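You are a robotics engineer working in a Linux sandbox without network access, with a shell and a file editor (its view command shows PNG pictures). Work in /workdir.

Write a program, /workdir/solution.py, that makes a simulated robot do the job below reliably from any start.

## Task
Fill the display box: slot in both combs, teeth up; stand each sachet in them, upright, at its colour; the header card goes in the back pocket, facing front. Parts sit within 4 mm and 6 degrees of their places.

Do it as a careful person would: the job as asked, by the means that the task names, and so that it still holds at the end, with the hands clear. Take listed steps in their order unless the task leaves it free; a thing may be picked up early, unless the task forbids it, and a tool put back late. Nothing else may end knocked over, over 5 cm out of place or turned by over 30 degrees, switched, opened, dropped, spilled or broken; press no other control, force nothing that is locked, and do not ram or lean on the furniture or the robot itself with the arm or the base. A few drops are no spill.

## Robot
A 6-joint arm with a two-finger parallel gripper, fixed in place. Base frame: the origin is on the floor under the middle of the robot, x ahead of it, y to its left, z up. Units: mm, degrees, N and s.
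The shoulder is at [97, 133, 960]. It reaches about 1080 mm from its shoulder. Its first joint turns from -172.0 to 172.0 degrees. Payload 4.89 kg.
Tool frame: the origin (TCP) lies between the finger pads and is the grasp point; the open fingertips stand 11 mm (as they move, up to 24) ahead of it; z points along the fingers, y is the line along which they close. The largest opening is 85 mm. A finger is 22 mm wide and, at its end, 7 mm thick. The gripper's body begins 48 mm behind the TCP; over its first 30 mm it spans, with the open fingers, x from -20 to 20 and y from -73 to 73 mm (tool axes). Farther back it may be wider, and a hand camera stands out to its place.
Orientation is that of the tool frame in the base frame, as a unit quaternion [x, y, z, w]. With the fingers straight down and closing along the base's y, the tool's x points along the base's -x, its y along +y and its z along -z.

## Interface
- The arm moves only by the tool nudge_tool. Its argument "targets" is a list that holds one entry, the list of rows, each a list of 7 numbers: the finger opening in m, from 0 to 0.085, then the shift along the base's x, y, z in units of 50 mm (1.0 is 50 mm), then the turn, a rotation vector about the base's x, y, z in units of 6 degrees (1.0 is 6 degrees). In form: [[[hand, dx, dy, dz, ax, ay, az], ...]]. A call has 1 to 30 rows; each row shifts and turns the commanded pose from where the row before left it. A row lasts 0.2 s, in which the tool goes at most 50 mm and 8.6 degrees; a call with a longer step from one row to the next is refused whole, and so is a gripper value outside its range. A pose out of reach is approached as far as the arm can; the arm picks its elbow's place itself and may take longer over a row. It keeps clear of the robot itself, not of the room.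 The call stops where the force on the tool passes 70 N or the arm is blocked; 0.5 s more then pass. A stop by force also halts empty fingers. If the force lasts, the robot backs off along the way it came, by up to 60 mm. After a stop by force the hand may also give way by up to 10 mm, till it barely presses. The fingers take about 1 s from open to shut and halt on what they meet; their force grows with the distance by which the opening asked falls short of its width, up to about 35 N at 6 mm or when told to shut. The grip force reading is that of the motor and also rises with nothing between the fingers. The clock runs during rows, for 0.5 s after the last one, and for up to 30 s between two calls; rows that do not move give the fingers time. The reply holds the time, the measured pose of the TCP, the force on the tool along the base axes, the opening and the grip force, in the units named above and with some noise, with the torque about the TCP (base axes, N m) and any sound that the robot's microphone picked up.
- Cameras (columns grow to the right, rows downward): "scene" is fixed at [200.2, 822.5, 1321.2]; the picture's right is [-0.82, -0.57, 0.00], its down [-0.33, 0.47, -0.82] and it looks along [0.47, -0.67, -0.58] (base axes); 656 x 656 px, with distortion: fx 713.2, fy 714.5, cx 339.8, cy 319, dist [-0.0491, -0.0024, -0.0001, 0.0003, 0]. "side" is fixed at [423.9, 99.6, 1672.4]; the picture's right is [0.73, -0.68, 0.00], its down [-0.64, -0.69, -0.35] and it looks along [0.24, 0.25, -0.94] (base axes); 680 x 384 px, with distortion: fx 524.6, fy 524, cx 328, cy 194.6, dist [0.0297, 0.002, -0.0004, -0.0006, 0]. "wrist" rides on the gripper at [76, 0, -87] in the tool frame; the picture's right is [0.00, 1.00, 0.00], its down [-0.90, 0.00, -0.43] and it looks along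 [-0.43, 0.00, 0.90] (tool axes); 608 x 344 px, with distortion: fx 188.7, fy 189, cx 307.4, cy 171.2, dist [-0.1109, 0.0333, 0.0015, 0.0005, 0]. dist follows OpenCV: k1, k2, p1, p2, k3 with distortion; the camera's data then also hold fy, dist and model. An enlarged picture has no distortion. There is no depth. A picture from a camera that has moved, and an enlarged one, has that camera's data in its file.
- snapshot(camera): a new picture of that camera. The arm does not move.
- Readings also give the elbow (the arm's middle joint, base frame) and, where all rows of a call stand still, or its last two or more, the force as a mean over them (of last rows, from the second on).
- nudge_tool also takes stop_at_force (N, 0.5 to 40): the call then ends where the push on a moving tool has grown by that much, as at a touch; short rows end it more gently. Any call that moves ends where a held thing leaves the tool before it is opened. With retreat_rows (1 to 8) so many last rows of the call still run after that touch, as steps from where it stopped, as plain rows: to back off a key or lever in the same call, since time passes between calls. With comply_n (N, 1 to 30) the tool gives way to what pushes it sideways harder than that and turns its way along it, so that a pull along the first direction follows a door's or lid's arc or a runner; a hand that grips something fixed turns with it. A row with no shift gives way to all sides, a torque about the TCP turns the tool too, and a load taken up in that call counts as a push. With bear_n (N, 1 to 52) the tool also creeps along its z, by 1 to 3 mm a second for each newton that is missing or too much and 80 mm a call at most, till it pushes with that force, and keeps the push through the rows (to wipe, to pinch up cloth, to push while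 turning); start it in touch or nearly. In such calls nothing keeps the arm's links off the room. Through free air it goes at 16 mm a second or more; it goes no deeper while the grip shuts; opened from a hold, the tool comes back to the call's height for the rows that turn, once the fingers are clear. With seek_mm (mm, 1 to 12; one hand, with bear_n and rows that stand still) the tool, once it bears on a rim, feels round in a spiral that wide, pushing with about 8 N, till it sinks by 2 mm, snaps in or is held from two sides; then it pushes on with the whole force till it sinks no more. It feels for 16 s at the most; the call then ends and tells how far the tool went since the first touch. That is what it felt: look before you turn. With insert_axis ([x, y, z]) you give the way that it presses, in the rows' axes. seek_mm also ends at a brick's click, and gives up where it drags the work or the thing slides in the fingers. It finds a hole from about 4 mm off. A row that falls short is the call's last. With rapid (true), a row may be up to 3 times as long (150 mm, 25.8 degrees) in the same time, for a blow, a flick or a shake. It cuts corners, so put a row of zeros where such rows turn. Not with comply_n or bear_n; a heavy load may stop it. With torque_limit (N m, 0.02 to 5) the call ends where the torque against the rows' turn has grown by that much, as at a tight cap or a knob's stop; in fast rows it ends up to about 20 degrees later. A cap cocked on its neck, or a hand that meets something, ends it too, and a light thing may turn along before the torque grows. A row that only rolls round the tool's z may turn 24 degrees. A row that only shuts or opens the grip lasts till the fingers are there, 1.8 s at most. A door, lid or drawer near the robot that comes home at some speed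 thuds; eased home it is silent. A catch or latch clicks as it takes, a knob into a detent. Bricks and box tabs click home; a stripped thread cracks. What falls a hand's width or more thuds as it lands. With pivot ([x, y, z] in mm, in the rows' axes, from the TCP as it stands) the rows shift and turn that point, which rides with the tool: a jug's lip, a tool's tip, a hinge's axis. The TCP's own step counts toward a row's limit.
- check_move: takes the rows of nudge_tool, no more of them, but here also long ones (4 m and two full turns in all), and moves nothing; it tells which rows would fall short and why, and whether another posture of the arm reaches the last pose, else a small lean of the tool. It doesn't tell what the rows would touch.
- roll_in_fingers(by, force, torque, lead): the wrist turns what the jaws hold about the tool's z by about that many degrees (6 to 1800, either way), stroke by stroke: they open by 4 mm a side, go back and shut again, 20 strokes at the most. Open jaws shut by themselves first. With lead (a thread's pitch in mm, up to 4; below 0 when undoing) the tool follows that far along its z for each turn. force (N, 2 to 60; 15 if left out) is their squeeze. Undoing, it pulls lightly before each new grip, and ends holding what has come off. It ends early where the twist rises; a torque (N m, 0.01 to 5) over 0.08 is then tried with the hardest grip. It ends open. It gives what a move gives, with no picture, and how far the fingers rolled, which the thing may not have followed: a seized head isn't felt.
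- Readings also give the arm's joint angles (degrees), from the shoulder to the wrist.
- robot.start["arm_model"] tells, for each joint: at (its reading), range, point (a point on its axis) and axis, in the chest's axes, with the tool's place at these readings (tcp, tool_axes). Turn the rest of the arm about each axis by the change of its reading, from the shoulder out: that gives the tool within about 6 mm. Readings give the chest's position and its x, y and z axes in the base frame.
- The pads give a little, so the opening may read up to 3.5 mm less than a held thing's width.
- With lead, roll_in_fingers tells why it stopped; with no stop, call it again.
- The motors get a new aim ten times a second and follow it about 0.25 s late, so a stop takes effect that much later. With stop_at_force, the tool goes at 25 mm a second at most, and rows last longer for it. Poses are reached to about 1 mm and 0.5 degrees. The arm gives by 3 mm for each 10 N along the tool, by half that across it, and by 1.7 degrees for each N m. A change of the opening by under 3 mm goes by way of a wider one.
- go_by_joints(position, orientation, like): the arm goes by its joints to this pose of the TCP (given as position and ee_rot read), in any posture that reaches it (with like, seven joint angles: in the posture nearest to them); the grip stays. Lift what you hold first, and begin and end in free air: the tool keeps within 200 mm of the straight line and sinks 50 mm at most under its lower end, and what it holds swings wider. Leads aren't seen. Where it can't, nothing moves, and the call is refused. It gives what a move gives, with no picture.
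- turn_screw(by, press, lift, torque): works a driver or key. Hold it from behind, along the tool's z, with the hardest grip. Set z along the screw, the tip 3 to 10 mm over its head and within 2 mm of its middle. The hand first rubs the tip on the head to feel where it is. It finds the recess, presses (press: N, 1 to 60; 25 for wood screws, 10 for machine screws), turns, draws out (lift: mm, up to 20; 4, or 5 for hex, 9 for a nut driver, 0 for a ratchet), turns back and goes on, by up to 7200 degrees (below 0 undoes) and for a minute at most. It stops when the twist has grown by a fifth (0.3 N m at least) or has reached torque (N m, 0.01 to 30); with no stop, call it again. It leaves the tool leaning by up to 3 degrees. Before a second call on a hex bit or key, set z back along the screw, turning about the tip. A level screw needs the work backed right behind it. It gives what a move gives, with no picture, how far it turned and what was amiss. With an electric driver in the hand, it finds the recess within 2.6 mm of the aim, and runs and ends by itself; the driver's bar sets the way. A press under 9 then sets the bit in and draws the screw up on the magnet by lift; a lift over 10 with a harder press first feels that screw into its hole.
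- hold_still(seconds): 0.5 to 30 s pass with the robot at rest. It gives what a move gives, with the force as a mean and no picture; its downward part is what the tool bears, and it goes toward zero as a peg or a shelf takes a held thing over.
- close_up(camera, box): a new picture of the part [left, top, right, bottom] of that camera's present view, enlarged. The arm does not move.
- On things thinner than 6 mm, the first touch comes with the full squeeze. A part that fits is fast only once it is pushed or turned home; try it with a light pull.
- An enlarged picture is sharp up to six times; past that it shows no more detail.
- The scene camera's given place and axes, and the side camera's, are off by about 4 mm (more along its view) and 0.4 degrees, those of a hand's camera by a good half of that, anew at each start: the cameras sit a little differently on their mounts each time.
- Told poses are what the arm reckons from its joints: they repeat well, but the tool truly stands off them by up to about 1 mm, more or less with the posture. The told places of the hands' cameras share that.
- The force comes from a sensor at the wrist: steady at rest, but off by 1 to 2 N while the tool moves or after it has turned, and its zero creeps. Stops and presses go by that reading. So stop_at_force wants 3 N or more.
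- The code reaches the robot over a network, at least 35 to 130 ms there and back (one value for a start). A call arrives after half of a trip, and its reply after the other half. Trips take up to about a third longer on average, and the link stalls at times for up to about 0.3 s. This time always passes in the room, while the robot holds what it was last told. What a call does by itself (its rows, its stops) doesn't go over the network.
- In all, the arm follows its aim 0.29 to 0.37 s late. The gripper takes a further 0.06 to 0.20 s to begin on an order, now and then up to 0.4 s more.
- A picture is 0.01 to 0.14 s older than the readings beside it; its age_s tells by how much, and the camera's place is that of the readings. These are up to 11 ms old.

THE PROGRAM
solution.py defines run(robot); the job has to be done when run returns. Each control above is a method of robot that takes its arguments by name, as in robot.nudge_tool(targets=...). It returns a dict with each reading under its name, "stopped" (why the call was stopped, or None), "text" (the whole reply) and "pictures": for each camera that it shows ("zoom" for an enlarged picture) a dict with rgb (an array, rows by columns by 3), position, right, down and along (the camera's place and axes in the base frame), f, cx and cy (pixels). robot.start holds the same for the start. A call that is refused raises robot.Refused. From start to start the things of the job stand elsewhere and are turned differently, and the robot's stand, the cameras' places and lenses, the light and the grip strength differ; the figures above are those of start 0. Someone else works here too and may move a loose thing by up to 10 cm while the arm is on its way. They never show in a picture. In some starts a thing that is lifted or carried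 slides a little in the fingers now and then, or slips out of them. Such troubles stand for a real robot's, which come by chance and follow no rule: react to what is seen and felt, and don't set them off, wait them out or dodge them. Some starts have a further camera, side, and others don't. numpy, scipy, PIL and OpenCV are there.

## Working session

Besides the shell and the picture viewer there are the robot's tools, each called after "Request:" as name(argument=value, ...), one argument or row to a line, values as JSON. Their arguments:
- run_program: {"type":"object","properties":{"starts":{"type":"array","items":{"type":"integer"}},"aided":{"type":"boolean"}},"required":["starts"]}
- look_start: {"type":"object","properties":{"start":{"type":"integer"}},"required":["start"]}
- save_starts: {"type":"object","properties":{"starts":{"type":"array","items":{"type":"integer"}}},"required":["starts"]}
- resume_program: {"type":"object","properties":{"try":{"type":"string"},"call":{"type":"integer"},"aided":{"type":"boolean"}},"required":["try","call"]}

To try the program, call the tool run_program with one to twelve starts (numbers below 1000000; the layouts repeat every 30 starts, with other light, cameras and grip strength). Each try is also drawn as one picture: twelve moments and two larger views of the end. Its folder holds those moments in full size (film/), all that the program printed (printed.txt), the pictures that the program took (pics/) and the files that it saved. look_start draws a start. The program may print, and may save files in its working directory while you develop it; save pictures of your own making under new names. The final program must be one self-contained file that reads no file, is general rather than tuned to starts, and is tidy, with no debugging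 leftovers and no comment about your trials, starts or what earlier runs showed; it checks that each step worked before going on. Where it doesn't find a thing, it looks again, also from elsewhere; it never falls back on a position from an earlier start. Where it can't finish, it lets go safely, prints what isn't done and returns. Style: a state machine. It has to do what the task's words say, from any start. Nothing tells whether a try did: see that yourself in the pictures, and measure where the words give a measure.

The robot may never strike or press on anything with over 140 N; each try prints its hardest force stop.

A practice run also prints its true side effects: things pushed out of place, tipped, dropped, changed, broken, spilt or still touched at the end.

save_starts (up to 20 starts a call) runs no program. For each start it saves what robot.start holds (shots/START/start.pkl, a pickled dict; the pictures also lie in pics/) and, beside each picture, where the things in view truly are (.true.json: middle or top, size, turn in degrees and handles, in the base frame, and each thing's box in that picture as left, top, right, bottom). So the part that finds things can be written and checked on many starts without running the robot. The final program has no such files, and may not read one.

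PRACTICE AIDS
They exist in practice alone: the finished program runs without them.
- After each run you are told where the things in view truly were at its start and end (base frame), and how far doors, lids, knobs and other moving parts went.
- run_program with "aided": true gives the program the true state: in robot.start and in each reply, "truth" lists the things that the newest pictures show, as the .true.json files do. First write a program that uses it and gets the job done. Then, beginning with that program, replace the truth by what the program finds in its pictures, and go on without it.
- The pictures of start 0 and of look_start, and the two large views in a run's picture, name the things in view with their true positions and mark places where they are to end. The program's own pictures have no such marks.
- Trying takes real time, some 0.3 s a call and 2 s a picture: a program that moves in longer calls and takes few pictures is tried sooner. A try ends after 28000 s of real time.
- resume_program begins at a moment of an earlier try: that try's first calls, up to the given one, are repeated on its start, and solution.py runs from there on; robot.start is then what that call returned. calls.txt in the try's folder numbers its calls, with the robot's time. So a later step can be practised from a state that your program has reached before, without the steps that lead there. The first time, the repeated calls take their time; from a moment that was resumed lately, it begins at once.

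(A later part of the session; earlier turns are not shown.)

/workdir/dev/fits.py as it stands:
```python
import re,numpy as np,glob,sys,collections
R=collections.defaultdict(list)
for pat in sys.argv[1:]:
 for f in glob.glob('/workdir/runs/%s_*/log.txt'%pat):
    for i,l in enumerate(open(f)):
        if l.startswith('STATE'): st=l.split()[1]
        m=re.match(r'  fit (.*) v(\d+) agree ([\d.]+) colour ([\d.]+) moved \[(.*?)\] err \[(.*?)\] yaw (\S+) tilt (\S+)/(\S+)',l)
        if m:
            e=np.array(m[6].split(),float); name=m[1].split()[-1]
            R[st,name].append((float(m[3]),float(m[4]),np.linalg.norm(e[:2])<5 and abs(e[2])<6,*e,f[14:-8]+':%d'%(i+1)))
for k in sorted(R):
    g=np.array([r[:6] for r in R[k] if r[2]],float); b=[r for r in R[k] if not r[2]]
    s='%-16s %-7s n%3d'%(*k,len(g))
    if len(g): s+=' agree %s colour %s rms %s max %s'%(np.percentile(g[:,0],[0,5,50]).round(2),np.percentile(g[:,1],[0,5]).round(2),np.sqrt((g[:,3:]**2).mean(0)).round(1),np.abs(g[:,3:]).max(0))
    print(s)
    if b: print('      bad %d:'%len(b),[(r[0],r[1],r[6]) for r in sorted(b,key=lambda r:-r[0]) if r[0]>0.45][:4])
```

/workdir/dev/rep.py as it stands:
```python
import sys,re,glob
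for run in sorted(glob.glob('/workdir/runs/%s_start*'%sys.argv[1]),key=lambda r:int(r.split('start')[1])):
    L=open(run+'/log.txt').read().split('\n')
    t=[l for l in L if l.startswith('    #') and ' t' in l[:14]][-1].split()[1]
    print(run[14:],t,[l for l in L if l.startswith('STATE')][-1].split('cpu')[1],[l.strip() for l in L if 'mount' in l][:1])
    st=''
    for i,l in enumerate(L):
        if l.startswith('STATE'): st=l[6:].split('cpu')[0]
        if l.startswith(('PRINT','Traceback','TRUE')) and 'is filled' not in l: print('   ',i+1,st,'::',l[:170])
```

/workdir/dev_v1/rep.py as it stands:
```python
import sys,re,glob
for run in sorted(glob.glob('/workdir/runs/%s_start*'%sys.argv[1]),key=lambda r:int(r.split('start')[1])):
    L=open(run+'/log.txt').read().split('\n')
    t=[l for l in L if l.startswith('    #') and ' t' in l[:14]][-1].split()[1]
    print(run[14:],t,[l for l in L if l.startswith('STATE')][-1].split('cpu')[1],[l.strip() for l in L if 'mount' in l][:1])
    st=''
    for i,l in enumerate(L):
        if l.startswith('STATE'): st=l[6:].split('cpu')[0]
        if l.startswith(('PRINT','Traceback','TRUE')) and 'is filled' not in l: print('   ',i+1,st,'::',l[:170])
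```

Request:
run_program(
  starts=[13,16,10,18,15,17,19,20,21,22,23,24],
  aided=true,
)

```text
start 13: the program ran to its end; ended at 590 s after 295 calls; force stops 0; side effects: none; picture: runs/013_start13/film.png
truly, at the start (base frame, mm): display box middle [919.0, 387.0, 748.0], turned -38.0 degrees; card comb middle [723.0, 321.0, 745.0], turned -58.0 degrees; card comb middle [754.0, 340.0, 745.0], turned -58.0 degrees; mint sachet middle [871.0, 198.0, 764.0], turned 50.0 degrees; mint sachet middle [616.0, 547.0, 764.0], turned 58.0 degrees; mint sachet middle [942.0, 138.0, 764.0], turned 50.0 degrees; chamomile sachet middle [669.0, 514.0, 764.0], turned 58.0 degrees; chamomile sachet middle [918.0, 158.0, 764.0], turned 50.0 degrees; chamomile sachet middle [590.0, 563.0, 764.0], turned 58.0 degrees; hibiscus sachet middle [894.0, 178.0, 764.0], turned 50.0 degrees; hibiscus sachet middle [643.0, 530.0, 764.0], turned 58.0 degrees; hibiscus sachet middle [695.0, 497.0, 764.0], turned 58.0 degrees; header card middle [722.0, 619.0, 791.0], turned -43.0 degrees
truly, at the end (base frame, mm): display box middle [915.0, 388.0, 748.0], turned -37.0 degrees; card comb middle [895.0, 361.0, 745.0], turned -37.0 degrees; card comb middle [931.0, 409.0, 745.0], turned -37.0 degrees; mint sachet middle [845.0, 437.0, 776.0], turned 53.0 degrees; mint sachet middle [879.0, 412.0, 776.0], turned 53.0 degrees; mint sachet middle [862.0, 425.0, 776.0], turned 52.0 degrees; chamomile sachet middle [913.0, 385.0, 776.0], turned 53.0 degrees; chamomile sachet middle [896.0, 398.0, 776.0], turned 53.0 degrees; chamomile sachet middle [929.0, 372.0, 776.0], turned 53.0 degrees; hibiscus sachet middle [947.0, 359.0, 776.0], turned 53.0 degrees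; hibiscus sachet middle [980.0, 332.0, 776.0], turned 53.0 degrees; hibiscus sachet middle [964.0, 346.0, 776.0], turned 53.0 degrees; header card middle [951.0, 436.0, 791.0], turned -37.0 degrees; sachet rack middle [912.0, 164.0, 734.0], turned -41.0 degrees; comb rack middle [739.0, 331.0, 728.0], turned 32.0 degrees; crimping iron plug middle [1170.0, 385.0, 764.0], turned -135.0 degrees
truly, parts that move: crimping iron jaw turns from 16 (shut) to 0 (open) degrees: 16 at the start, 16 to 16 on the way, 16 at the end

start 16: the program ran to its end; ended at 471 s after 255 calls; force stops 0; side effects: none; picture: runs/013_start16/film.png
truly, at the start (base frame, mm): display box middle [781.0, 460.0, 748.0], turned 148.0 degrees; card comb middle [670.0, 349.0, 745.0], turned -42.0 degrees; card comb middle [694.0, 376.0, 745.0], turned -42.0 degrees; mint sachet middle [857.0, 314.0, 764.0], turned 35.0 degrees; mint sachet middle [493.0, 595.0, 764.0], turned 48.0 degrees; mint sachet middle [910.0, 238.0, 764.0], turned 35.0 degrees; chamomile sachet middle [539.0, 553.0, 764.0], turned 48.0 degrees; chamomile sachet middle [892.0, 264.0, 764.0], turned 35.0 degrees; chamomile sachet middle [470.0, 616.0, 764.0], turned 48.0 degrees; hibiscus sachet middle [874.0, 289.0, 764.0], turned 35.0 degrees; hibiscus sachet middle [516.0, 574.0, 764.0], turned 48.0 degrees; hibiscus sachet middle [562.0, 533.0, 764.0], turned 48.0 degrees; header card middle [627.0, 606.0, 791.0], turned -40.0 degrees; sachet rack middle [516.0, 574.0, 734.0], turned -42.0 degrees; comb rack middle [682.0, 362.0, 728.0], turned 48.0 degrees
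truly, at the end (base frame, mm): display box middle [780.0, 462.0, 748.0], turned 147.0 degrees; card comb middle [799.0, 491.0, 745.0], turned -33.0 degrees; card comb middle [766.0, 440.0, 745.0], turned -33.0 degrees; mint sachet middle [855.0, 419.0, 776.0], turned 57.0 degrees; mint sachet middle [818.0, 442.0, 776.0], turned 57.0 degrees; mint sachet middle [839.0, 430.0, 776.0], turned 57.0 degrees; chamomile sachet middle [782.0, 466.0, 776.0], turned 57.0 degrees; chamomile sachet middle [800.0, 453.0, 776.0], turned 57.0 degrees; chamomile sachet middle [764.0, 477.0, 776.0], turned 57.0 degrees; hibiscus sachet middle [747.0, 488.0, 776.0], turned 58.0 degrees; hibiscus sachet middle [710.0, 512.0, 776.0], turned 57.0 degrees; hibiscus sachet middle [727.0, 500.0, 776.0], turned 57.0 degrees; header card middle [746.0, 409.0, 791.0], turned 148.0 degrees; comb rack middle [681.0, 362.0, 728.0], turned 48.0 degrees; crimping iron cord middle [843.0, 646.0, 729.0]; sachet rack middle [883.0, 276.0, 734.0], turned -55.0 degrees
truly, parts that move: crimping iron jaw turns from 16 (shut) to 0 (open) degrees: 16 at the start, 16 to 16 on the way, 16 at the end

start 10: the program ran to its end; ended at 497 s after 274 calls; force stops 0; side effects: none; picture: runs/013_start10/film.png
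truly, at the start (base frame, mm): display box middle [694.0, 459.0, 748.0], turned -46.0 degrees; card comb middle [588.0, 328.0, 745.0], turned -42.0 degrees; card comb middle [612.0, 355.0, 745.0], turned -42.0 degrees; mint sachet middle [719.0, 257.0, 764.0], turned 61.0 degrees; mint sachet middle [416.0, 524.0, 764.0], turned 64.0 degrees; mint sachet middle [801.0, 212.0, 764.0], turned 61.0 degrees; chamomile sachet middle [471.0, 497.0, 764.0], turned 64.0 degrees; chamomile sachet middle [773.0, 227.0, 764.0], turned 61.0 degrees; chamomile sachet middle [388.0, 538.0, 764.0], turned 64.0 degrees; hibiscus sachet middle [746.0, 242.0, 764.0], turned 61.0 degrees; hibiscus sachet middle [443.0, 511.0, 764.0], turned 64.0 degrees; hibiscus sachet middle [499.0, 484.0, 764.0], turned 64.0 degrees; header card middle [559.0, 633.0, 791.0], turned -34.0 degrees; comb rack middle [600.0, 342.0, 728.0], turned 48.0 degrees; sachet rack middle [443.0, 511.0, 734.0], turned -26.0 degrees; card rack middle [558.0, 631.0, 733.0], turned 56.0 degrees
truly, at the end (base frame, mm): display box middle [693.0, 461.0, 748.0], turned -45.0 degrees; card comb middle [668.0, 437.0, 745.0], turned -45.0 degrees; card comb middle [711.0, 479.0, 745.0], turned -45.0 degrees; mint sachet middle [629.0, 521.0, 776.0], turned 45.0 degrees; mint sachet middle [659.0, 490.0, 776.0], turned 44.0 degrees; mint sachet middle [644.0, 506.0, 776.0], turned 44.0 degrees; chamomile sachet middle [675.0, 473.0, 776.0], turned 44.0 degrees; chamomile sachet middle [691.0, 458.0, 776.0], turned 45.0 degrees; chamomile sachet middle [705.0, 442.0, 776.0], turned 45.0 degrees; hibiscus sachet middle [736.0, 412.0, 776.0], turned 44.0 degrees; hibiscus sachet middle [751.0, 397.0, 776.0], turned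 44.0 degrees; hibiscus sachet middle [721.0, 427.0, 776.0], turned 45.0 degrees; header card middle [735.0, 504.0, 791.0], turned -46.0 degrees; card rack middle [559.0, 633.0, 733.0], turned 56.0 degrees; comb rack middle [601.0, 342.0, 728.0], turned 48.0 degrees; crimping iron cord middle [772.0, 646.0, 729.0]

start 18: the program ran to its end; ended at 448 s after 247 calls; force stops 0; side effects: none; picture: runs/013_start18/film.png
truly, at the start (base frame, mm): display box middle [799.0, 488.0, 748.0], turned -45.0 degrees; card comb middle [697.0, 371.0, 745.0], turned -34.0 degrees; card comb middle [718.0, 401.0, 745.0], turned -34.0 degrees; mint sachet middle [851.0, 299.0, 764.0], turned 52.0 degrees; mint sachet middle [541.0, 646.0, 764.0], turned 36.0 degrees; mint sachet middle [925.0, 242.0, 764.0], turned 52.0 degrees; chamomile sachet middle [578.0, 596.0, 764.0], turned 36.0 degrees; chamomile sachet middle [900.0, 261.0, 764.0], turned 52.0 degrees; chamomile sachet middle [523.0, 672.0, 764.0], turned 36.0 degrees; hibiscus sachet middle [876.0, 280.0, 764.0], turned 52.0 degrees; hibiscus sachet middle [560.0, 621.0, 764.0], turned 36.0 degrees; hibiscus sachet middle [596.0, 571.0, 764.0], turned 36.0 degrees; header card middle [687.0, 681.0, 791.0], turned -50.0 degrees; sachet rack middle [560.0, 621.0, 734.0], turned -54.0 degrees
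truly, at the end (base frame, mm): display box middle [797.0, 486.0, 748.0], turned -45.0 degrees; card comb middle [773.0, 462.0, 745.0], turned -45.0 degrees; card comb middle [816.0, 504.0, 745.0], turned -45.0 degrees; mint sachet middle [735.0, 544.0, 776.0], turned 45.0 degrees; mint sachet middle [763.0, 515.0, 776.0], turned 45.0 degrees; mint sachet middle [750.0, 529.0, 776.0], turned 45.0 degrees; chamomile sachet middle [779.0, 498.0, 776.0], turned 45.0 degrees; chamomile sachet middle [793.0, 484.0, 776.0], turned 45.0 degrees; chamomile sachet middle [810.0, 467.0, 776.0], turned 45.0 degrees; hibiscus sachet middle [839.0, 437.0, 776.0], turned 45.0 degrees; hibiscus sachet middle [855.0, 422.0, 776.0], turned 45.0 degrees; hibiscus sachet middle [824.0, 452.0, 776.0], turned 45.0 degrees; header card middle [840.0, 528.0, 791.0], turned -45.0 degrees; comb rack middle [707.0, 386.0, 728.0], turned 56.0 degrees; card rack middle [684.0, 679.0, 733.0], turned 39.0 degrees; crimping iron cord middle [879.0, 681.0, 729.0]
truly, parts that move: crimping iron jaw turns from 16 (shut) to 0 (open) degrees: 16 at the start, 16 to 16 on the way, 16 at the end

start 15: the program ran to its end; ended at 457 s after 251 calls; force stops 0; side effects: none; picture: runs/013_start15/film.png
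truly, at the start (base frame, mm): display box middle [835.0, 384.0, 748.0], turned -38.0 degrees; card comb middle [727.0, 245.0, 745.0], turned -39.0 degrees; card comb middle [750.0, 273.0, 745.0], turned -39.0 degrees; mint sachet middle [861.0, 171.0, 764.0], turned 48.0 degrees; mint sachet middle [592.0, 491.0, 764.0], turned 75.0 degrees; mint sachet middle [930.0, 109.0, 764.0], turned 48.0 degrees; chamomile sachet middle [652.0, 475.0, 764.0], turned 75.0 degrees; chamomile sachet middle [907.0, 130.0, 764.0], turned 48.0 degrees; chamomile sachet middle [562.0, 499.0, 764.0], turned 75.0 degrees; hibiscus sachet middle [884.0, 150.0, 764.0], turned 48.0 degrees; hibiscus sachet middle [622.0, 483.0, 764.0], turned 75.0 degrees; hibiscus sachet middle [682.0, 467.0, 764.0], turned 75.0 degrees; header card middle [706.0, 582.0, 791.0], turned -53.0 degrees
truly, at the end (base frame, mm): display box middle [834.0, 385.0, 748.0], turned -38.0 degrees; card comb middle [813.0, 359.0, 745.0], turned -38.0 degrees; card comb middle [849.0, 407.0, 745.0], turned -37.0 degrees; mint sachet middle [763.0, 436.0, 776.0], turned 52.0 degrees; mint sachet middle [780.0, 423.0, 776.0], turned 52.0 degrees; mint sachet middle [796.0, 409.0, 776.0], turned 52.0 degrees; chamomile sachet middle [813.0, 397.0, 776.0], turned 52.0 degrees; chamomile sachet middle [831.0, 383.0, 776.0], turned 52.0 degrees; chamomile sachet middle [848.0, 370.0, 776.0], turned 52.0 degrees; hibiscus sachet middle [900.0, 331.0, 776.0], turned 53.0 degrees; hibiscus sachet middle [881.0, 345.0, 776.0], turned 52.0 degrees; hibiscus sachet middle [865.0, 356.0, 776.0], turned 52.0 degrees; header card middle [872.0, 435.0, 791.0], turned -38.0 degrees; comb rack middle [738.0, 259.0, 728.0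], turned 51.0 degrees; sachet rack middle [898.0, 138.0, 734.0], turned -43.0 degrees; crimping iron plug middle [1135.0, 350.0, 764.0], turned -135.0 degrees

start 17: the program ran to its end; ended at 451 s after 251 calls; force stops 0; side effects: none; picture: runs/013_start17/film.png
truly, at the start (base frame, mm): display box middle [693.0, 382.0, 748.0], turned -45.0 degrees; card comb middle [581.0, 284.0, 745.0], turned -54.0 degrees; card comb middle [610.0, 305.0, 745.0], turned -54.0 degrees; mint sachet middle [770.0, 235.0, 764.0], turned 61.0 degrees; mint sachet middle [468.0, 497.0, 764.0], turned 65.0 degrees; mint sachet middle [852.0, 190.0, 764.0], turned 61.0 degrees; chamomile sachet middle [524.0, 471.0, 764.0], turned 65.0 degrees; chamomile sachet middle [825.0, 205.0, 764.0], turned 61.0 degrees; chamomile sachet middle [440.0, 511.0, 764.0], turned 65.0 degrees; hibiscus sachet middle [798.0, 220.0, 764.0], turned 61.0 degrees; hibiscus sachet middle [496.0, 484.0, 764.0], turned 65.0 degrees; hibiscus sachet middle [552.0, 457.0, 764.0], turned 65.0 degrees; header card middle [557.0, 594.0, 791.0], turned -51.0 degrees; sachet rack middle [496.0, 484.0, 734.0], turned -25.0 degrees; card rack middle [556.0, 593.0, 733.0], turned 39.0 degrees; comb rack middle [596.0, 295.0, 728.0], turned 36.0 degrees
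truly, at the end (base frame, mm): display box middle [693.0, 384.0, 748.0], turned -45.0 degrees; card comb middle [668.0, 361.0, 745.0], turned -45.0 degrees; card comb middle [711.0, 404.0, 745.0], turned -45.0 degrees; mint sachet middle [629.0, 442.0, 776.0], turned 45.0 degrees; mint sachet middle [658.0, 414.0, 776.0], turned 45.0 degrees; mint sachet middle [645.0, 428.0, 776.0], turned 45.0 degrees; chamomile sachet middle [674.0, 398.0, 776.0], turned 45.0 degrees; chamomile sachet middle [690.0, 382.0, 776.0], turned 45.0 degrees; chamomile sachet middle [705.0, 366.0, 776.0], turned 45.0 degrees; hibiscus sachet middle [736.0, 337.0, 776.0], turned 45.0 degrees; hibiscus sachet middle [752.0, 322.0, 776.0], turned 45.0 degrees; hibiscus sachet middle [718.0, 353.0, 776.0], turned 45.0 degrees; header card middle [736.0, 430.0, 791.0], turned -45.0 degrees; sachet rack middle [812.0, 212.0, 734.0], turned -29.0 degrees; comb rack middle [596.0, 295.0, 728.0], turned 36.0 degrees; crimping iron plug middle [993.0, 350.0, 764.0], turned -135.0 degrees

start 19: the program ran to its end; ended at 444 s after 245 calls; force stops 0; side effects: none; picture: runs/013_start19/film.png
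truly, at the start (base frame, mm): display box middle [748.0, 440.0, 748.0], turned -40.0 degrees; card comb middle [584.0, 370.0, 745.0], turned -44.0 degrees; card comb middle [609.0, 396.0, 745.0], turned -44.0 degrees; mint sachet middle [874.0, 341.0, 764.0], turned 19.0 degrees; mint sachet middle [530.0, 620.0, 764.0], turned 28.0 degrees; mint sachet middle [904.0, 253.0, 764.0], turned 19.0 degrees; chamomile sachet middle [560.0, 565.0, 764.0], turned 28.0 degrees; chamomile sachet middle [894.0, 282.0, 764.0], turned 19.0 degrees; chamomile sachet middle [516.0, 647.0, 764.0], turned 28.0 degrees; hibiscus sachet middle [884.0, 311.0, 764.0], turned 19.0 degrees; hibiscus sachet middle [545.0, 593.0, 764.0], turned 28.0 degrees; hibiscus sachet middle [574.0, 538.0, 764.0], turned 28.0 degrees; header card middle [651.0, 648.0, 791.0], turned -40.0 degrees
truly, at the end (base frame, mm): display box middle [747.0, 442.0, 748.0], turned -39.0 degrees; card comb middle [725.0, 416.0, 745.0], turned -39.0 degrees; card comb middle [763.0, 463.0, 745.0], turned -39.0 degrees; mint sachet middle [678.0, 494.0, 776.0], turned 51.0 degrees; mint sachet middle [711.0, 468.0, 776.0], turned 51.0 degrees; mint sachet middle [694.0, 480.0, 776.0], turned 51.0 degrees; chamomile sachet middle [743.0, 439.0, 776.0], turned 51.0 degrees; chamomile sachet middle [728.0, 454.0, 776.0], turned 51.0 degrees; chamomile sachet middle [761.0, 427.0, 776.0], turned 51.0 degrees; hibiscus sachet middle [777.0, 413.0, 776.0], turned 51.0 degrees; hibiscus sachet middle [811.0, 386.0, 776.0], turned 50.0 degrees; hibiscus sachet middle [794.0, 398.0, 776.0], turned 50.0 degrees; header card middle [786.0, 490.0, 791.0], turned -40.0 degrees; comb rack middle [597.0, 383.0, 728.0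], turned 46.0 degrees; card rack middle [652.0, 650.0, 733.0], turned 50.0 degrees; sachet rack middle [544.0, 594.0, 734.0], turned -61.0 degrees
truly, parts that move: crimping iron jaw turns from 16 (shut) to 0 (open) degrees: 16 at the start, 16 to 16 on the way, 16 at the end

start 20: the program ran to its end; ended at 455 s after 246 calls; force stops 0; side effects: none; picture: runs/013_start20/film.png
truly, at the start (base frame, mm): display box middle [862.0, 338.0, 748.0], turned -46.0 degrees; card comb middle [758.0, 236.0, 745.0], turned -40.0 degrees; card comb middle [781.0, 263.0, 745.0], turned -40.0 degrees; mint sachet middle [883.0, 154.0, 764.0], turned 54.0 degrees; mint sachet middle [612.0, 433.0, 764.0], turned 61.0 degrees; mint sachet middle [958.0, 100.0, 764.0], turned 54.0 degrees; chamomile sachet middle [666.0, 403.0, 764.0], turned 61.0 degrees; chamomile sachet middle [933.0, 118.0, 764.0], turned 54.0 degrees; chamomile sachet middle [585.0, 448.0, 764.0], turned 61.0 degrees; hibiscus sachet middle [908.0, 136.0, 764.0], turned 54.0 degrees; hibiscus sachet middle [639.0, 418.0, 764.0], turned 61.0 degrees; hibiscus sachet middle [693.0, 388.0, 764.0], turned 61.0 degrees; header card middle [691.0, 552.0, 791.0], turned -36.0 degrees
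truly, at the end (base frame, mm): display box middle [859.0, 341.0, 748.0], turned -46.0 degrees; card comb middle [835.0, 317.0, 745.0], turned -46.0 degrees; card comb middle [878.0, 359.0, 745.0], turned -46.0 degrees; mint sachet middle [796.0, 400.0, 776.0], turned 44.0 degrees; mint sachet middle [826.0, 369.0, 776.0], turned 44.0 degrees; mint sachet middle [810.0, 386.0, 776.0], turned 44.0 degrees; chamomile sachet middle [842.0, 354.0, 776.0], turned 44.0 degrees; chamomile sachet middle [856.0, 337.0, 776.0], turned 44.0 degrees; chamomile sachet middle [871.0, 323.0, 776.0], turned 44.0 degrees; hibiscus sachet middle [902.0, 293.0, 776.0], turned 44.0 degrees; hibiscus sachet middle [916.0, 276.0, 776.0], turned 44.0 degrees; hibiscus sachet middle [887.0, 307.0, 776.0], turned 44.0 degrees; header card middle [902.0, 384.0, 791.0], turned -46.0 degrees; comb rack middle [769.0, 250.0, 728.0], turned 50.0 degrees; sachet rack middle [641.0, 417.0, 734.0], turned -29.0 degrees; card rack middle [690.0, 550.0, 733.0], turned 53.0 degrees

start 21: the program ran to its end; ended at 428 s after 243 calls; force stops 0; side effects: none; picture: runs/013_start21/film.png
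truly, at the start (base frame, mm): display box middle [841.0, 364.0, 748.0], turned -47.0 degrees; card comb middle [690.0, 299.0, 745.0], turned -56.0 degrees; card comb middle [720.0, 319.0, 745.0], turned -56.0 degrees; mint sachet middle [865.0, 178.0, 764.0], turned 57.0 degrees; mint sachet middle [602.0, 546.0, 764.0], turned 30.0 degrees; mint sachet middle [943.0, 127.0, 764.0], turned 57.0 degrees; chamomile sachet middle [633.0, 492.0, 764.0], turned 30.0 degrees; chamomile sachet middle [917.0, 144.0, 764.0], turned 57.0 degrees; chamomile sachet middle [587.0, 572.0, 764.0], turned 30.0 degrees; hibiscus sachet middle [891.0, 161.0, 764.0], turned 57.0 degrees; hibiscus sachet middle [618.0, 519.0, 764.0], turned 30.0 degrees; hibiscus sachet middle [649.0, 465.0, 764.0], turned 30.0 degrees; header card middle [742.0, 549.0, 791.0], turned -35.0 degrees
truly, at the end (base frame, mm): display box middle [839.0, 367.0, 748.0], turned -47.0 degrees; card comb middle [815.0, 344.0, 745.0], turned -47.0 degrees; card comb middle [859.0, 385.0, 745.0], turned -47.0 degrees; mint sachet middle [777.0, 426.0, 776.0], turned 43.0 degrees; mint sachet middle [808.0, 395.0, 776.0], turned 43.0 degrees; mint sachet middle [793.0, 411.0, 776.0], turned 43.0 degrees; chamomile sachet middle [836.0, 364.0, 776.0], turned 44.0 degrees; chamomile sachet middle [821.0, 379.0, 776.0], turned 43.0 degrees; chamomile sachet middle [851.0, 349.0, 776.0], turned 43.0 degrees; hibiscus sachet middle [866.0, 333.0, 776.0], turned 43.0 degrees; hibiscus sachet middle [895.0, 302.0, 776.0], turned 43.0 degrees; hibiscus sachet middle [881.0, 317.0, 776.0], turned 43.0 degrees; header card middle [883.0, 409.0, 791.0], turned -47.0 degrees; sachet rack middle [904.0, 153.0, 734.0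], turned -33.0 degrees; comb rack middle [705.0, 309.0, 728.0], turned 34.0 degrees; crimping iron plug middle [1135.0, 350.0, 764.0], turned -135.0 degrees
truly, parts that move: crimping iron jaw turns from 16 (shut) to 0 (open) degrees: 16 at the start, 16 to 16 on the way, 16 at the end

start 22: the program ran to its end; ended at 471 s after 249 calls; force stops 0; side effects: none; picture: runs/013_start22/film.png
truly, at the start (base frame, mm): display box middle [829.0, 400.0, 748.0], turned -45.0 degrees; card comb middle [712.0, 287.0, 745.0], turned -62.0 degrees; card comb middle [744.0, 304.0, 745.0], turned -62.0 degrees; mint sachet middle [913.0, 244.0, 764.0], turned 64.0 degrees; mint sachet middle [571.0, 468.0, 764.0], turned 34.0 degrees; mint sachet middle [997.0, 202.0, 764.0], turned 64.0 degrees; chamomile sachet middle [606.0, 417.0, 764.0], turned 34.0 degrees; chamomile sachet middle [969.0, 216.0, 764.0], turned 64.0 degrees; chamomile sachet middle [554.0, 494.0, 764.0], turned 34.0 degrees; hibiscus sachet middle [941.0, 230.0, 764.0], turned 64.0 degrees; hibiscus sachet middle [589.0, 443.0, 764.0], turned 34.0 degrees; hibiscus sachet middle [624.0, 391.0, 764.0], turned 34.0 degrees; header card middle [679.0, 554.0, 791.0], turned -38.0 degrees; comb rack middle [728.0, 295.0, 728.0], turned 28.0 degrees; sachet rack middle [589.0, 443.0, 734.0], turned -56.0 degrees
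truly, at the end (base frame, mm): display box middle [828.0, 402.0, 748.0], turned -45.0 degrees; card comb middle [804.0, 378.0, 745.0], turned -45.0 degrees; card comb middle [846.0, 421.0, 745.0], turned -45.0 degrees; mint sachet middle [764.0, 460.0, 776.0], turned 45.0 degrees; mint sachet middle [794.0, 430.0, 776.0], turned 45.0 degrees; mint sachet middle [779.0, 445.0, 776.0], turned 45.0 degrees; chamomile sachet middle [810.0, 415.0, 776.0], turned 45.0 degrees; chamomile sachet middle [825.0, 400.0, 776.0], turned 45.0 degrees; chamomile sachet middle [840.0, 384.0, 776.0], turned 45.0 degrees; hibiscus sachet middle [855.0, 369.0, 776.0], turned 45.0 degrees; hibiscus sachet middle [886.0, 339.0, 776.0], turned 45.0 degrees; hibiscus sachet middle [871.0, 354.0, 776.0], turned 45.0 degrees; header card middle [872.0, 446.0, 791.0], turned -45.0 degrees; sachet rack middle [960.0, 221.0, 734.0], turned -27.0 degrees; comb rack middle [728.0, 295.0, 728.0], turned 28.0 degrees; crimping iron plug middle [1135.0, 350.0, 764.0], turned -135.0 degrees
truly, parts that move: crimping iron jaw turns from 16 (shut) to 0 (open) degrees: 16 at the start, 16 to 16 on the way, 16 at the end

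start 23: the program ran to its end; ended at 484 s after 255 calls; force stops 0; side effects: none; picture: runs/013_start23/film.png
truly, at the start (base frame, mm): display box middle [820.0, 322.0, 748.0], turned -48.0 degrees; card comb middle [674.0, 259.0, 745.0], turned -40.0 degrees; card comb middle [698.0, 287.0, 745.0], turned -40.0 degrees; mint sachet middle [886.0, 188.0, 764.0], turned 48.0 degrees; mint sachet middle [524.0, 465.0, 764.0], turned 40.0 degrees; mint sachet middle [956.0, 126.0, 764.0], turned 48.0 degrees; chamomile sachet middle [564.0, 418.0, 764.0], turned 40.0 degrees; chamomile sachet middle [933.0, 146.0, 764.0], turned 48.0 degrees; chamomile sachet middle [504.0, 489.0, 764.0], turned 40.0 degrees; hibiscus sachet middle [909.0, 167.0, 764.0], turned 48.0 degrees; hibiscus sachet middle [544.0, 442.0, 764.0], turned 40.0 degrees; hibiscus sachet middle [584.0, 394.0, 764.0], turned 40.0 degrees; header card middle [649.0, 528.0, 791.0], turned -26.0 degrees
truly, at the end (base frame, mm): display box middle [817.0, 325.0, 748.0], turned -48.0 degrees; card comb middle [791.0, 302.0, 745.0], turned -48.0 degrees; card comb middle [836.0, 343.0, 745.0], turned -48.0 degrees; mint sachet middle [755.0, 388.0, 776.0], turned 42.0 degrees; mint sachet middle [784.0, 357.0, 776.0], turned 42.0 degrees; mint sachet middle [771.0, 371.0, 776.0], turned 42.0 degrees; chamomile sachet middle [814.0, 322.0, 776.0], turned 42.0 degrees; chamomile sachet middle [799.0, 339.0, 776.0], turned 42.0 degrees; chamomile sachet middle [827.0, 308.0, 776.0], turned 42.0 degrees; hibiscus sachet middle [841.0, 292.0, 776.0], turned 42.0 degrees; hibiscus sachet middle [871.0, 259.0, 776.0], turned 42.0 degrees; hibiscus sachet middle [857.0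, 275.0, 776.0], turned 42.0 degrees; header card middle [862.0, 366.0, 791.0], turned -48.0 degrees; comb rack middle [686.0, 273.0, 728.0], turned 50.0 degrees; card rack middle [648.0, 527.0, 733.0], turned 64.0 degrees; crimping iron cord middle [878.0, 540.0, 729.0]

start 24: the program ran to its end; ended at 428 s after 243 calls; force stops 0; side effects: none; picture: runs/013_start24/film.png
truly, at the start (base frame, mm): display box middle [790.0, 412.0, 748.0], turned -45.0 degrees; card comb middle [688.0, 322.0, 745.0], turned -43.0 degrees; card comb middle [712.0, 348.0, 745.0], turned -43.0 degrees; mint sachet middle [837.0, 226.0, 764.0], turned 14.0 degrees; mint sachet middle [568.0, 567.0, 764.0], turned 25.0 degrees; mint sachet middle [859.0, 135.0, 764.0], turned 14.0 degrees; chamomile sachet middle [594.0, 511.0, 764.0], turned 25.0 degrees; chamomile sachet middle [852.0, 166.0, 764.0], turned 14.0 degrees; chamomile sachet middle [555.0, 595.0, 764.0], turned 25.0 degrees; hibiscus sachet middle [844.0, 196.0, 764.0], turned 14.0 degrees; hibiscus sachet middle [581.0, 539.0, 764.0], turned 25.0 degrees; hibiscus sachet middle [607.0, 483.0, 764.0], turned 25.0 degrees; header card middle [676.0, 616.0, 791.0], turned -38.0 degrees; comb rack middle [700.0, 335.0, 728.0], turned 47.0 degrees; sachet rack middle [581.0, 539.0, 734.0], turned -65.0 degrees
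truly, at the end (base frame, mm): display box middle [788.0, 414.0, 748.0], turned -44.0 degrees; card comb middle [763.0, 390.0, 745.0], turned -44.0 degrees; card comb middle [806.0, 433.0, 745.0], turned -44.0 degrees; mint sachet middle [722.0, 473.0, 776.0], turned 46.0 degrees; mint sachet middle [739.0, 457.0, 776.0], turned 46.0 degrees; mint sachet middle [752.0, 443.0, 776.0], turned 46.0 degrees; chamomile sachet middle [769.0, 427.0, 776.0], turned 46.0 degrees; chamomile sachet middle [785.0, 412.0, 776.0], turned 45.0 degrees; chamomile sachet middle [800.0, 396.0, 776.0], turned 46.0 degrees; hibiscus sachet middle [831.0, 367.0, 776.0], turned 45.0 degrees; hibiscus sachet middle [845.0, 351.0, 776.0], turned 46.0 degrees; hibiscus sachet middle [814.0, 383.0, 776.0], turned 46.0 degrees; header card middle [831.0, 459.0, 791.0], turned -45.0 degrees; comb rack middle [700.0, 335.0, 728.0], turned 47.0 degrees; sachet rack middle [848.0, 180.0, 734.0], turned -77.0 degrees; crimping iron plug middle [1099.0, 386.0, 764.0], turned -135.0 degrees
truly, parts that move: crimping iron switch slides from 0 (shut) to 7 (open) mm: 7 at the start, 7 to 7 on the way, 7 at the end
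```

```bash
cd /workdir/dev && python3 rep.py 013 | cut -c1-190 | uniq -f2 -c
```

```text
      1 013_start10 t495  31 ['mount [-2.33, -0.85, 1.94, 0.21, 0.08, 0.24]']
      1     99 insert comb | back comb  :: PRINT the comb caught on the way in
      1     269 lift green sachet | green sachet in slot 3  :: PRINT lift: the green sachet is not between the fingers
      1     272 recover green sachet | green sachet in slot 3  :: PRINT recover: stopped in row 3: the held thing left the tool; the commanded pose is now the measured one
      1     682 report header card | header card  :: PRINT Not done: green sachet in slot 2
      1     697 report header card | header card  :: TRUE ok [2.6 5.1] []
      1 013_start13 t588  43 ['mount [-1.91, 0.56, -1.25, -0.07, -0.17, 0.03]']
      3     539 grasp header card | header card  :: PRINT grasp: there is no free way for the hand
      1     728 report header card | header card  :: TRUE ok [1.7 2. ] []
      1 013_start15 t454  27 ['mount [-0.12, 1.23, 0.4, 0.09, 0.07, 0.02]']
      1     101 insert comb | back comb  :: PRINT the comb caught on the way in
      1     635 report header card | header card  :: TRUE ok [2.9 5. ] []
      1 013_start16 t470  30 ['mount [-0.53, -0.02, 0.89, 0.0, 0.15, 0.23]']
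      1     202 approach green sachet | green sachet in slot 2  :: PRINT approach: no grip on the green sachet reaches its place
      1     651 report header card | header card  :: TRUE ok [3. 5.] []
      1 013_start17 t449  25 ['mount [-0.72, -1.53, 0.09, 0.12, -0.02, 0.25]']
      1     146 insert comb | front comb  :: PRINT the comb caught on the way in
      1     633 report header card | header card  :: TRUE ok [3.2 5. ] []
      1 013_start18 t446  26 ['mount [-0.27, 3.84, 0.24, 0.3, -0.18, -0.1]']
      1     624 report header card | header card  :: TRUE ok [1.8 5. ] []
      1 013_start19 t441  24 ['mount [-0.15, 1.6, 3.72, 0.17, -0.1, -0.08]']
      1     619 report header card | header card  :: TRUE ok [2.2 1.4] []
      1 013_start20 t453  26 ['mount [0.21, 5.8, 2.75, -0.01, -0.0, -0.01]']
      1     620 report header card | header card  :: TRUE ok [2.2 4. ] []
      1 013_start21 t426  26 ['mount [-0.17, -0.14, 1.59, 0.38, -0.15, 0.15]']
      1     620 report header card | header card  :: TRUE ok [1.3 1. ] []
      1 013_start22 t469  26 ['mount [-0.76, -0.78, -1.34, 0.41, -0.05, 0.11]']
      1     631 report header card | header card  :: TRUE ok [1.1 0. ] []
      1 013_start23 t482  27 ['mount [2.22, 0.64, -2.92, 0.1, 0.11, 0.03]']
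      1     633 report header card | header card  :: PRINT Not done: back comb
      1     648 report header card | header card  :: TRUE ok [3.2 5. ] []
      1 013_start24 t426  24 ['mount [1.57, -0.71, -0.82, 0.09, 0.06, 0.16]']
      1     616 report header card | header card  :: TRUE ok [3.2 5. ] []
```

```bash
cd /workdir/dev && cat monitor.py rep.py devlib.py build.py; python3 fits.py 013
```

```text
# ================================================================ development monitor
import pickle as _pk, time as _time, traceback as _tb
_LOG = open("log.txt", "w"); _SHOTS = []; _TRUTH = [None]; _STATE = ["start"]
np.set_printoptions(precision=1, suppress=True, linewidth=200)
def _log(*a): print(*a, file=_LOG, flush=True)
_print = print
def print(*a, **k):
    if "file" in k: _print(*a, **k)
    else: _log("PRINT", *a)
_NAMES = {"comb": "card comb", "green sachet": "mint sachet", "yellow sachet": "chamomile sachet", "red sachet": "hibiscus sachet"}
def _true(body):
    c = transform(body.pose, body.shape.size * (0, 0, .5))
    T = [t for t in (_TRUTH[0] or []) if t["name"] == _NAMES.get(body.name, body.name) and "yaw" in t]
    if not T: return ""
    t = min(T, key=lambda t: norm(t["centre"] - c))
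    return "err %s yaw %.1f tilt %s/%.1f" % ((c - t["centre"]) @ pose(rz=heading(body.pose))[:3, :3], wrapped(heading(body.pose) - t["yaw"], 180 if body.shape in (COMB, SACHET) else 360), t["tilt"], lean_of(body.pose))
class _Robot:
    def __init__(s, r): s.r = r; s.start = r.start; s.Refused = r.Refused; s.n = 0; s.last = r.start; _TRUTH[0] = r.start.get("truth"); s.seen = {}
    def __getattr__(s, name):
        def call(**k):
            out = getattr(s.r, name)(**k); s.n += 1
            if out.get("truth"): _TRUTH[0] = out["truth"]
            if name == "nudge_tool":
                s.last = out; rows = np.array(k["targets"][0])
                extra = [l for l in out["text"].split("\n") if l.split(":")[0] not in ("time_s", "position", "ee_rot", "contact_force", "torque", "gripper_width", "finger_force", "joint angles", "elbow", "chest position", "chest axes", "joints allow a turn about the tool's z of", "mean force")]
                _log("    #%d t%.0f n%d d%s -> %s F%s T%s w%.1f q7 %.0f %s" % (s.n, out["time_s"], len(rows), rows[:, 1:4].sum(0) * 50, out["position"], out["contact_force"], out["torque"], out["gripper_width"], out["joint angles"][-1], " | ".join(e[:110] for e in extra)))
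            if out.get("pictures"):
                for cam, pic in out["pictures"].items():
                    pic = dict(pic); pic["jpg"] = cv2.imencode(".jpg", pic.pop("rgb"), [cv2.IMWRITE_JPEG_QUALITY, 96, cv2.IMWRITE_JPEG_SAMPLING_FACTOR, cv2.IMWRITE_JPEG_SAMPLING_FACTOR_444])[1]
                    _SHOTS.append(dict(tag=_STATE[0], cam=k.get("camera"), pic=pic, p=s.last["position"], q=s.last["ee_rot"], w=s.last["gripper_width"], t=s.last["time_s"], truth=out.get("truth"), call=s.n, mount=_JOB[0].arm.mount.copy(),
                                       bodies=[(b.name, b.colour, b.pose.copy(), "arm" if b.holder is _JOB[0].arm else "box" if b.holder else None) for b in _JOB[0].bodies]))
                    _log("    #%d shot %d f %.0f" % (s.n, len(_SHOTS) - 1, pic["f"]))
            return out
        return call
_JOB = [None]
_fit = fit_edges
def fit_edges(body, views, others, searches, spread):
    p0 = body.pose.copy(); a = _fit(body, views, others, searches, spread)
    _log("  fit %s v%d agree %.2f colour %.2f moved %s %s" % (body.name, len(views), a, colour_match(body, views, others), twist(inverse(p0) @ body.pose), _true(body)))
    return a
_choose = choose_grip
def choose_grip(*a):
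    r = _choose(*a); _log("  grip", r and (r[0][:3, 3], Rotation.from_matrix((r[0] @ DOWN)[:3, :3]).as_euler("ZYX", degrees=True), r[1])); return r
def _wrap(name):
    f = getattr(Job, name)
    def g(self):
        _STATE[0] = name + (" " + self.part.name if self.part else "")
        _log("STATE", _STATE[0], "|", self.place and self.place.name, "cpu %.0f" % _time.process_time())
        r = f(self)
        if name == "calibrate_camera": _log("  mount", np.round(self.arm.mount, 2).tolist())
        return r
    g.__name__ = name; setattr(Job, name, g)
for _n in "STATES".split(): _wrap(_n)
_move = Arm.move
def _mv(self, *targets, **k):
    r = _move(self, *targets, **k)
    if targets and not r: _log("      miss", twist(inverse(targets[-1]) @ self.pose)[:3], np.round(twist(inverse(targets[-1]) @ self.pose)[3:], 2).tolist())
    return r
Arm.move = _mv
def _judge(job):
    if not _TRUTH[0] or not job.box: return
    T = {}
    for cam in ("scene", "wrist"):
        for t in job.robot.snapshot(camera=cam)["truth"]: T[t["name"], tuple(np.round(t["centre"]))] = t
    b = [t for t in T.values() if t["name"] == "display box"][0]
    B = pose(*b["centre"][:2], 720, rz=b["yaw"]); worst = [0, 0]; bad = []
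    for p in job.places:
        name = _NAMES.get(p.name.split(" in ")[0].replace("back ", "").replace("front ", ""), p.name)
        c = transform(B @ p.local, p.shape.size * (0, 0, .5)); ts = [t for t in T.values() if t["name"] == name]
        if not ts: bad.append(p.name + " unseen"); continue
        t = min(ts, key=lambda t: norm(t["centre"] - c)); e = (t["centre"] - c) @ (B @ p.local)[:3, :3]
        yaw = wrapped(t.get("yaw", 0) - heading(B @ p.local), 360 if p.shape is CARD else 180)
        _log("  final", p.name, e, "tilt", t["tilt"], "yaw %.1f" % yaw)
        worst = np.maximum(worst, [norm(e), np.hypot(t["tilt"], yaw)])
        if norm(e) > 4 or np.hypot(t["tilt"], yaw) > 6: bad.append("%s %s %s/%.0f" % (p.name, e, t["tilt"], yaw))
    _log("TRUE", "BAD" if bad else "ok", worst, bad)
def run(robot):
    _JOB[0] = Job(_Robot(robot))
    try: _JOB[0].run(); _judge(_JOB[0])
    except Exception: _log(_tb.format_exc()); _print(_tb.format_exc()[-600:])
    finally: _pk.dump(dict(shots=_SHOTS), open("shots.pkl", "wb"))
import sys,re,glob
for run in sorted(glob.glob('/workdir/runs/%s_start*'%sys.argv[1]),key=lambda r:int(r.split('start')[1])):
    L=open(run+'/log.txt').read().split('\n')
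    t=[l for l in L if l.startswith('    #') and ' t' in l[:14]][-1].split()[1]
    print(run[14:],t,[l for l in L if l.startswith('STATE')][-1].split('cpu')[1],[l.strip() for l in L if 'mount' in l][:1])
    st=''
    for i,l in enumerate(L):
        if l.startswith('STATE'): st=l[6:].split('cpu')[0]
        if l.startswith(('PRINT','Traceback','TRUE')) and 'is filled' not in l: print('   ',i+1,st,'::',l[:170])
import pickle, glob, sys, time, os
D=os.path.dirname(os.path.abspath(__file__))
for f in sorted(glob.glob(D+'/p[0-9]_*.py')): exec(compile(open(f).read(), f, 'exec'))
np.set_printoptions(precision=2, suppress=True, linewidth=170)
def tile(ims, n):
    h=max(i.shape[0] for i in ims)+4; w=max(i.shape[1] for i in ims)+4
    o=np.zeros(((len(ims)+n-1)//n*h,n*w,3),np.uint8)
    for k,i in enumerate(ims): o[k//n*h:k//n*h+i.shape[0],k%n*w:k%n*w+i.shape[1]]=i
    return o
def save(ims, n, name='a'): cv2.imwrite('/workdir/pics/%s.jpg'%name, tile(ims,n), [cv2.IMWRITE_JPEG_QUALITY,90])
def tool_of(s):
    T=pose(*s['p']); T[:3,:3]=Rotation.from_quat(s['q']).as_matrix(); return T
def view_of(s, mount):
    if s.get('cam','wrist')!='wrist': return View(s['pic'])
    return View(s['pic'], mount, Body('hand', hand_shape(s.get('w',85)), tool_of(s)))
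def draw(view, bodies, others=(), sc=1.5, text='', gamma=0.7):
    im=(255*(view.rgb[...,::-1]/255)**gamma).astype(np.uint8); im=cv2.resize(im,None,fx=sc,fy=sc,interpolation=cv2.INTER_CUBIC)
    for t in [t for b in bodies for t in traces_of(b,[view],[*bodies,*others])]:
        o,s=t.nearest_edges(1.5)
        for p,oo,ss in zip(t.pixels,o,s):
            cv2.circle(im,tuple(np.round(((p+0.5)*sc-0.5)*8).astype(int)),8,(255,255,0) if abs(oo)<1 and ss>0.35 else (255,0,255),-1,cv2.LINE_AA,3)
    cv2.putText(im,text,(5,18),0,0.55,(0,255,255),1,cv2.LINE_AA)
    return im
def bodies_of(truth):
    out=[]
    for t in truth:
        n=t['name']
        if 'yaw' not in t: continue
        sh={'display box':BOX,'card comb':COMB,'header card':CARD}.get(n); yaw=t['yaw']; col=None
        if n.endswith(' sachet'): sh=SACHET; col={'mint':'green','chamomile':'yellow','hibiscus':'red'}[n.split()[0]]
        if sh is None: continue
        z=720 if n.endswith(('rack','box')) else t['centre'][2]-sh.size[2]/2
        out.append(Body(n,sh,pose(*t['centre'][:2],z,0,0,yaw),col))
    return out
def load(run):
    S=pickle.load(open('/workdir/runs/%s/shots.pkl'%run,'rb'))['shots']
    for s in S:
        if 'jpg' in s['pic']: s['pic']['rgb']=cv2.imdecode(s['pic']['jpg'],1)
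    return S
def believed(s):
    out=[]
    for n,c,p,h in s['bodies']:
        sh={'display box':BOX,'comb':COMB,'header card':CARD}.get(n,SACHET); b=Body(n,sh,p.copy(),c); b.h=h; out.append(b)
    return out
NAMES={"comb": "card comb", "green sachet": "mint sachet", "yellow sachet": "chamomile sachet", "red sachet": "hibiscus sachet"}
def true_of(b,truth):
    c=transform(b.pose,b.shape.size*(0,0,.5)); T=[t for t in truth if t['name']==NAMES.get(b.name,b.name) and 'yaw' in t]
    if not T: return np.full(3,np.nan),np.nan,np.nan
    t=min(T,key=lambda t:norm(t['centre']-c))
    return (c-t['centre'])@pose(rz=heading(b.pose))[:3,:3], wrapped(heading(b.pose)-t['yaw'],180), t['tilt']
LAST=[0]; _fe=fit_edges
def fit_edges(*a): LAST[0]=_fe(*a); return LAST[0]
def runs(n): return sorted((r[14:] for r in glob.glob('/workdir/runs/%s_start*'%n)),key=lambda r:int(r.split('start')[1]))
import glob,sys,re,os
os.chdir(os.path.dirname(os.path.abspath(__file__)))
src=''.join(open(f).read().rstrip('\n')+'\n\n\n' for f in sorted(glob.glob('p[0-9]_*.py'))).rstrip('\n')+'\n'
if 'final' not in sys.argv:
    states=re.findall(r'    def (\w+)\(self\):',src[src.index('    # -- states'):])
    states=[s for s in states if re.search(r'self\.%s\b(?!\()'%s,src)]
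    src+=open('monitor.py').read().replace('STATES',' '.join(states))
    for extra in sys.argv[1:]: src+=open(extra).read()
open('../solution.py','w').write(src); compile(src,'solution.py','exec'); print(len(src.split('\n')),'lines')
approach         card    n 20 agree [0.35 0.39 0.78] colour [0.52 0.64] rms [1.6 2.1 1.8] max [3.1 3.8 5.7]
approach         comb    n 24 agree [0.59 0.63 0.8 ] colour [0.93 1.  ] rms [0.5 0.5 1.7] max [1.5 1.2 5.1]
approach         sachet  n117 agree [0.72 0.77 0.9 ] colour [0.09 0.15] rms [0.6 0.7 1.6] max [2.  2.  5.6]
calibrate_camera box     n113 agree [0.58 0.89 0.95] colour [0.71 0.8 ] rms [1.6 1.7 2.2] max [3.8 4.4 4.6]
      bad 31: [(1.0, 0.97, '013_start20:11'), (1.0, 0.97, '013_start20:30'), (0.98, 0.97, '013_start20:21'), (0.98, 0.97, '013_start20:26')]
carry            box     n144 agree [0.57 0.66 0.88] colour [0.   0.61] rms [0.6 0.6 1.7] max [1.8 1.4 5.1]
carry            comb    n 24 agree [0.53 0.58 0.7 ] colour [0.67 0.67] rms [0.5 0.4 1.8] max [2.  0.7 5.1]
check            box     n147 agree [0.44 0.61 0.83] colour [0.   0.64] rms [0.7 0.6 1.7] max [4.1 1.5 5.1]
check            card    n 14 agree [0.54 0.59 0.92] colour [0.4  0.58] rms [0.8 1.4 1.3] max [2.2 3.8 4.5]
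      bad 1: [(0.55, 0.84, '013_start23:576')]
check            comb    n 24 agree [0.53 0.6  0.83] colour [1. 1.] rms [0.5 0.3 1.8] max [1.4 0.8 5.1]
check            sachet  n108 agree [0.73 0.74 0.87] colour [0.57 0.74] rms [0.6 0.8 1.5] max [1.8 2.7 4.9]
find_box         box     n 12 agree [0.57 0.7  0.92] colour [0.89 0.9 ] rms [1.6 2.  2.5] max [3.6 4.  4.9]
      bad 12: [(0.93, 0.89, '013_start20:5'), (0.68, 1.0, '013_start13:6'), (0.62, 1.0, '013_start15:6'), (0.62, 1.0, '013_start16:6')]
insert           box     n 39 agree [0.79 0.82 0.94] colour [0.71 0.74] rms [0.8 0.5 1.7] max [2.9 1.4 5.1]
insert           comb    n  3 agree [0.53 0.55 0.68] colour [0.82 0.82] rms [1.  0.7 1. ] max [1.6 1.  1.6]
inspect          box     n 26 agree [0.36 0.44 0.8 ] colour [0. 0.] rms [1.1 1.1 1.6] max [3.4 4.  5. ]
      bad 7: [(0.47, 0.5, '013_start23:610')]
inspect          card    n 12 agree [0.81 0.86 0.96] colour [0.53 0.63] rms [0.6 0.9 1.4] max [1.3 2.2 4.3]
inspect          comb    n 27 agree [0.36 0.45 0.69] colour [0.   0.08] rms [0.5 0.5 1.4] max [1.4 1.2 4.9]
inspect          sachet  n117 agree [0.47 0.56 0.71] colour [0.52 0.58] rms [0.7 1.2 1.7] max [1.5 4.4 5.7]
lift             comb    n 24 agree [0.5  0.56 0.7 ] colour [0.63 0.64] rms [0.4 0.5 1.7] max [0.9 1.3 5.3]
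survey           card    n 17 agree [0.66 0.67 0.83] colour [0.57 0.58] rms [1.4 1.4 1.4] max [3.1 3.3 4.8]
survey           comb    n 24 agree [0.69 0.71 0.77] colour [0.92 0.95] rms [0.6 0.8 1.4] max [1.2 2.  4.6]
survey           sachet  n122 agree [0.55 0.7  0.85] colour [0.38 0.46] rms [0.9 1.1 1.5] max [2.3 3.8 5.5]
      bad 29: [(1.0, 0.0, '013_start24:58'), (0.93, 0.0, '013_start13:60'), (0.85, 0.0, '013_start13:61'), (0.7, 0.0, '013_start13:59')]
```

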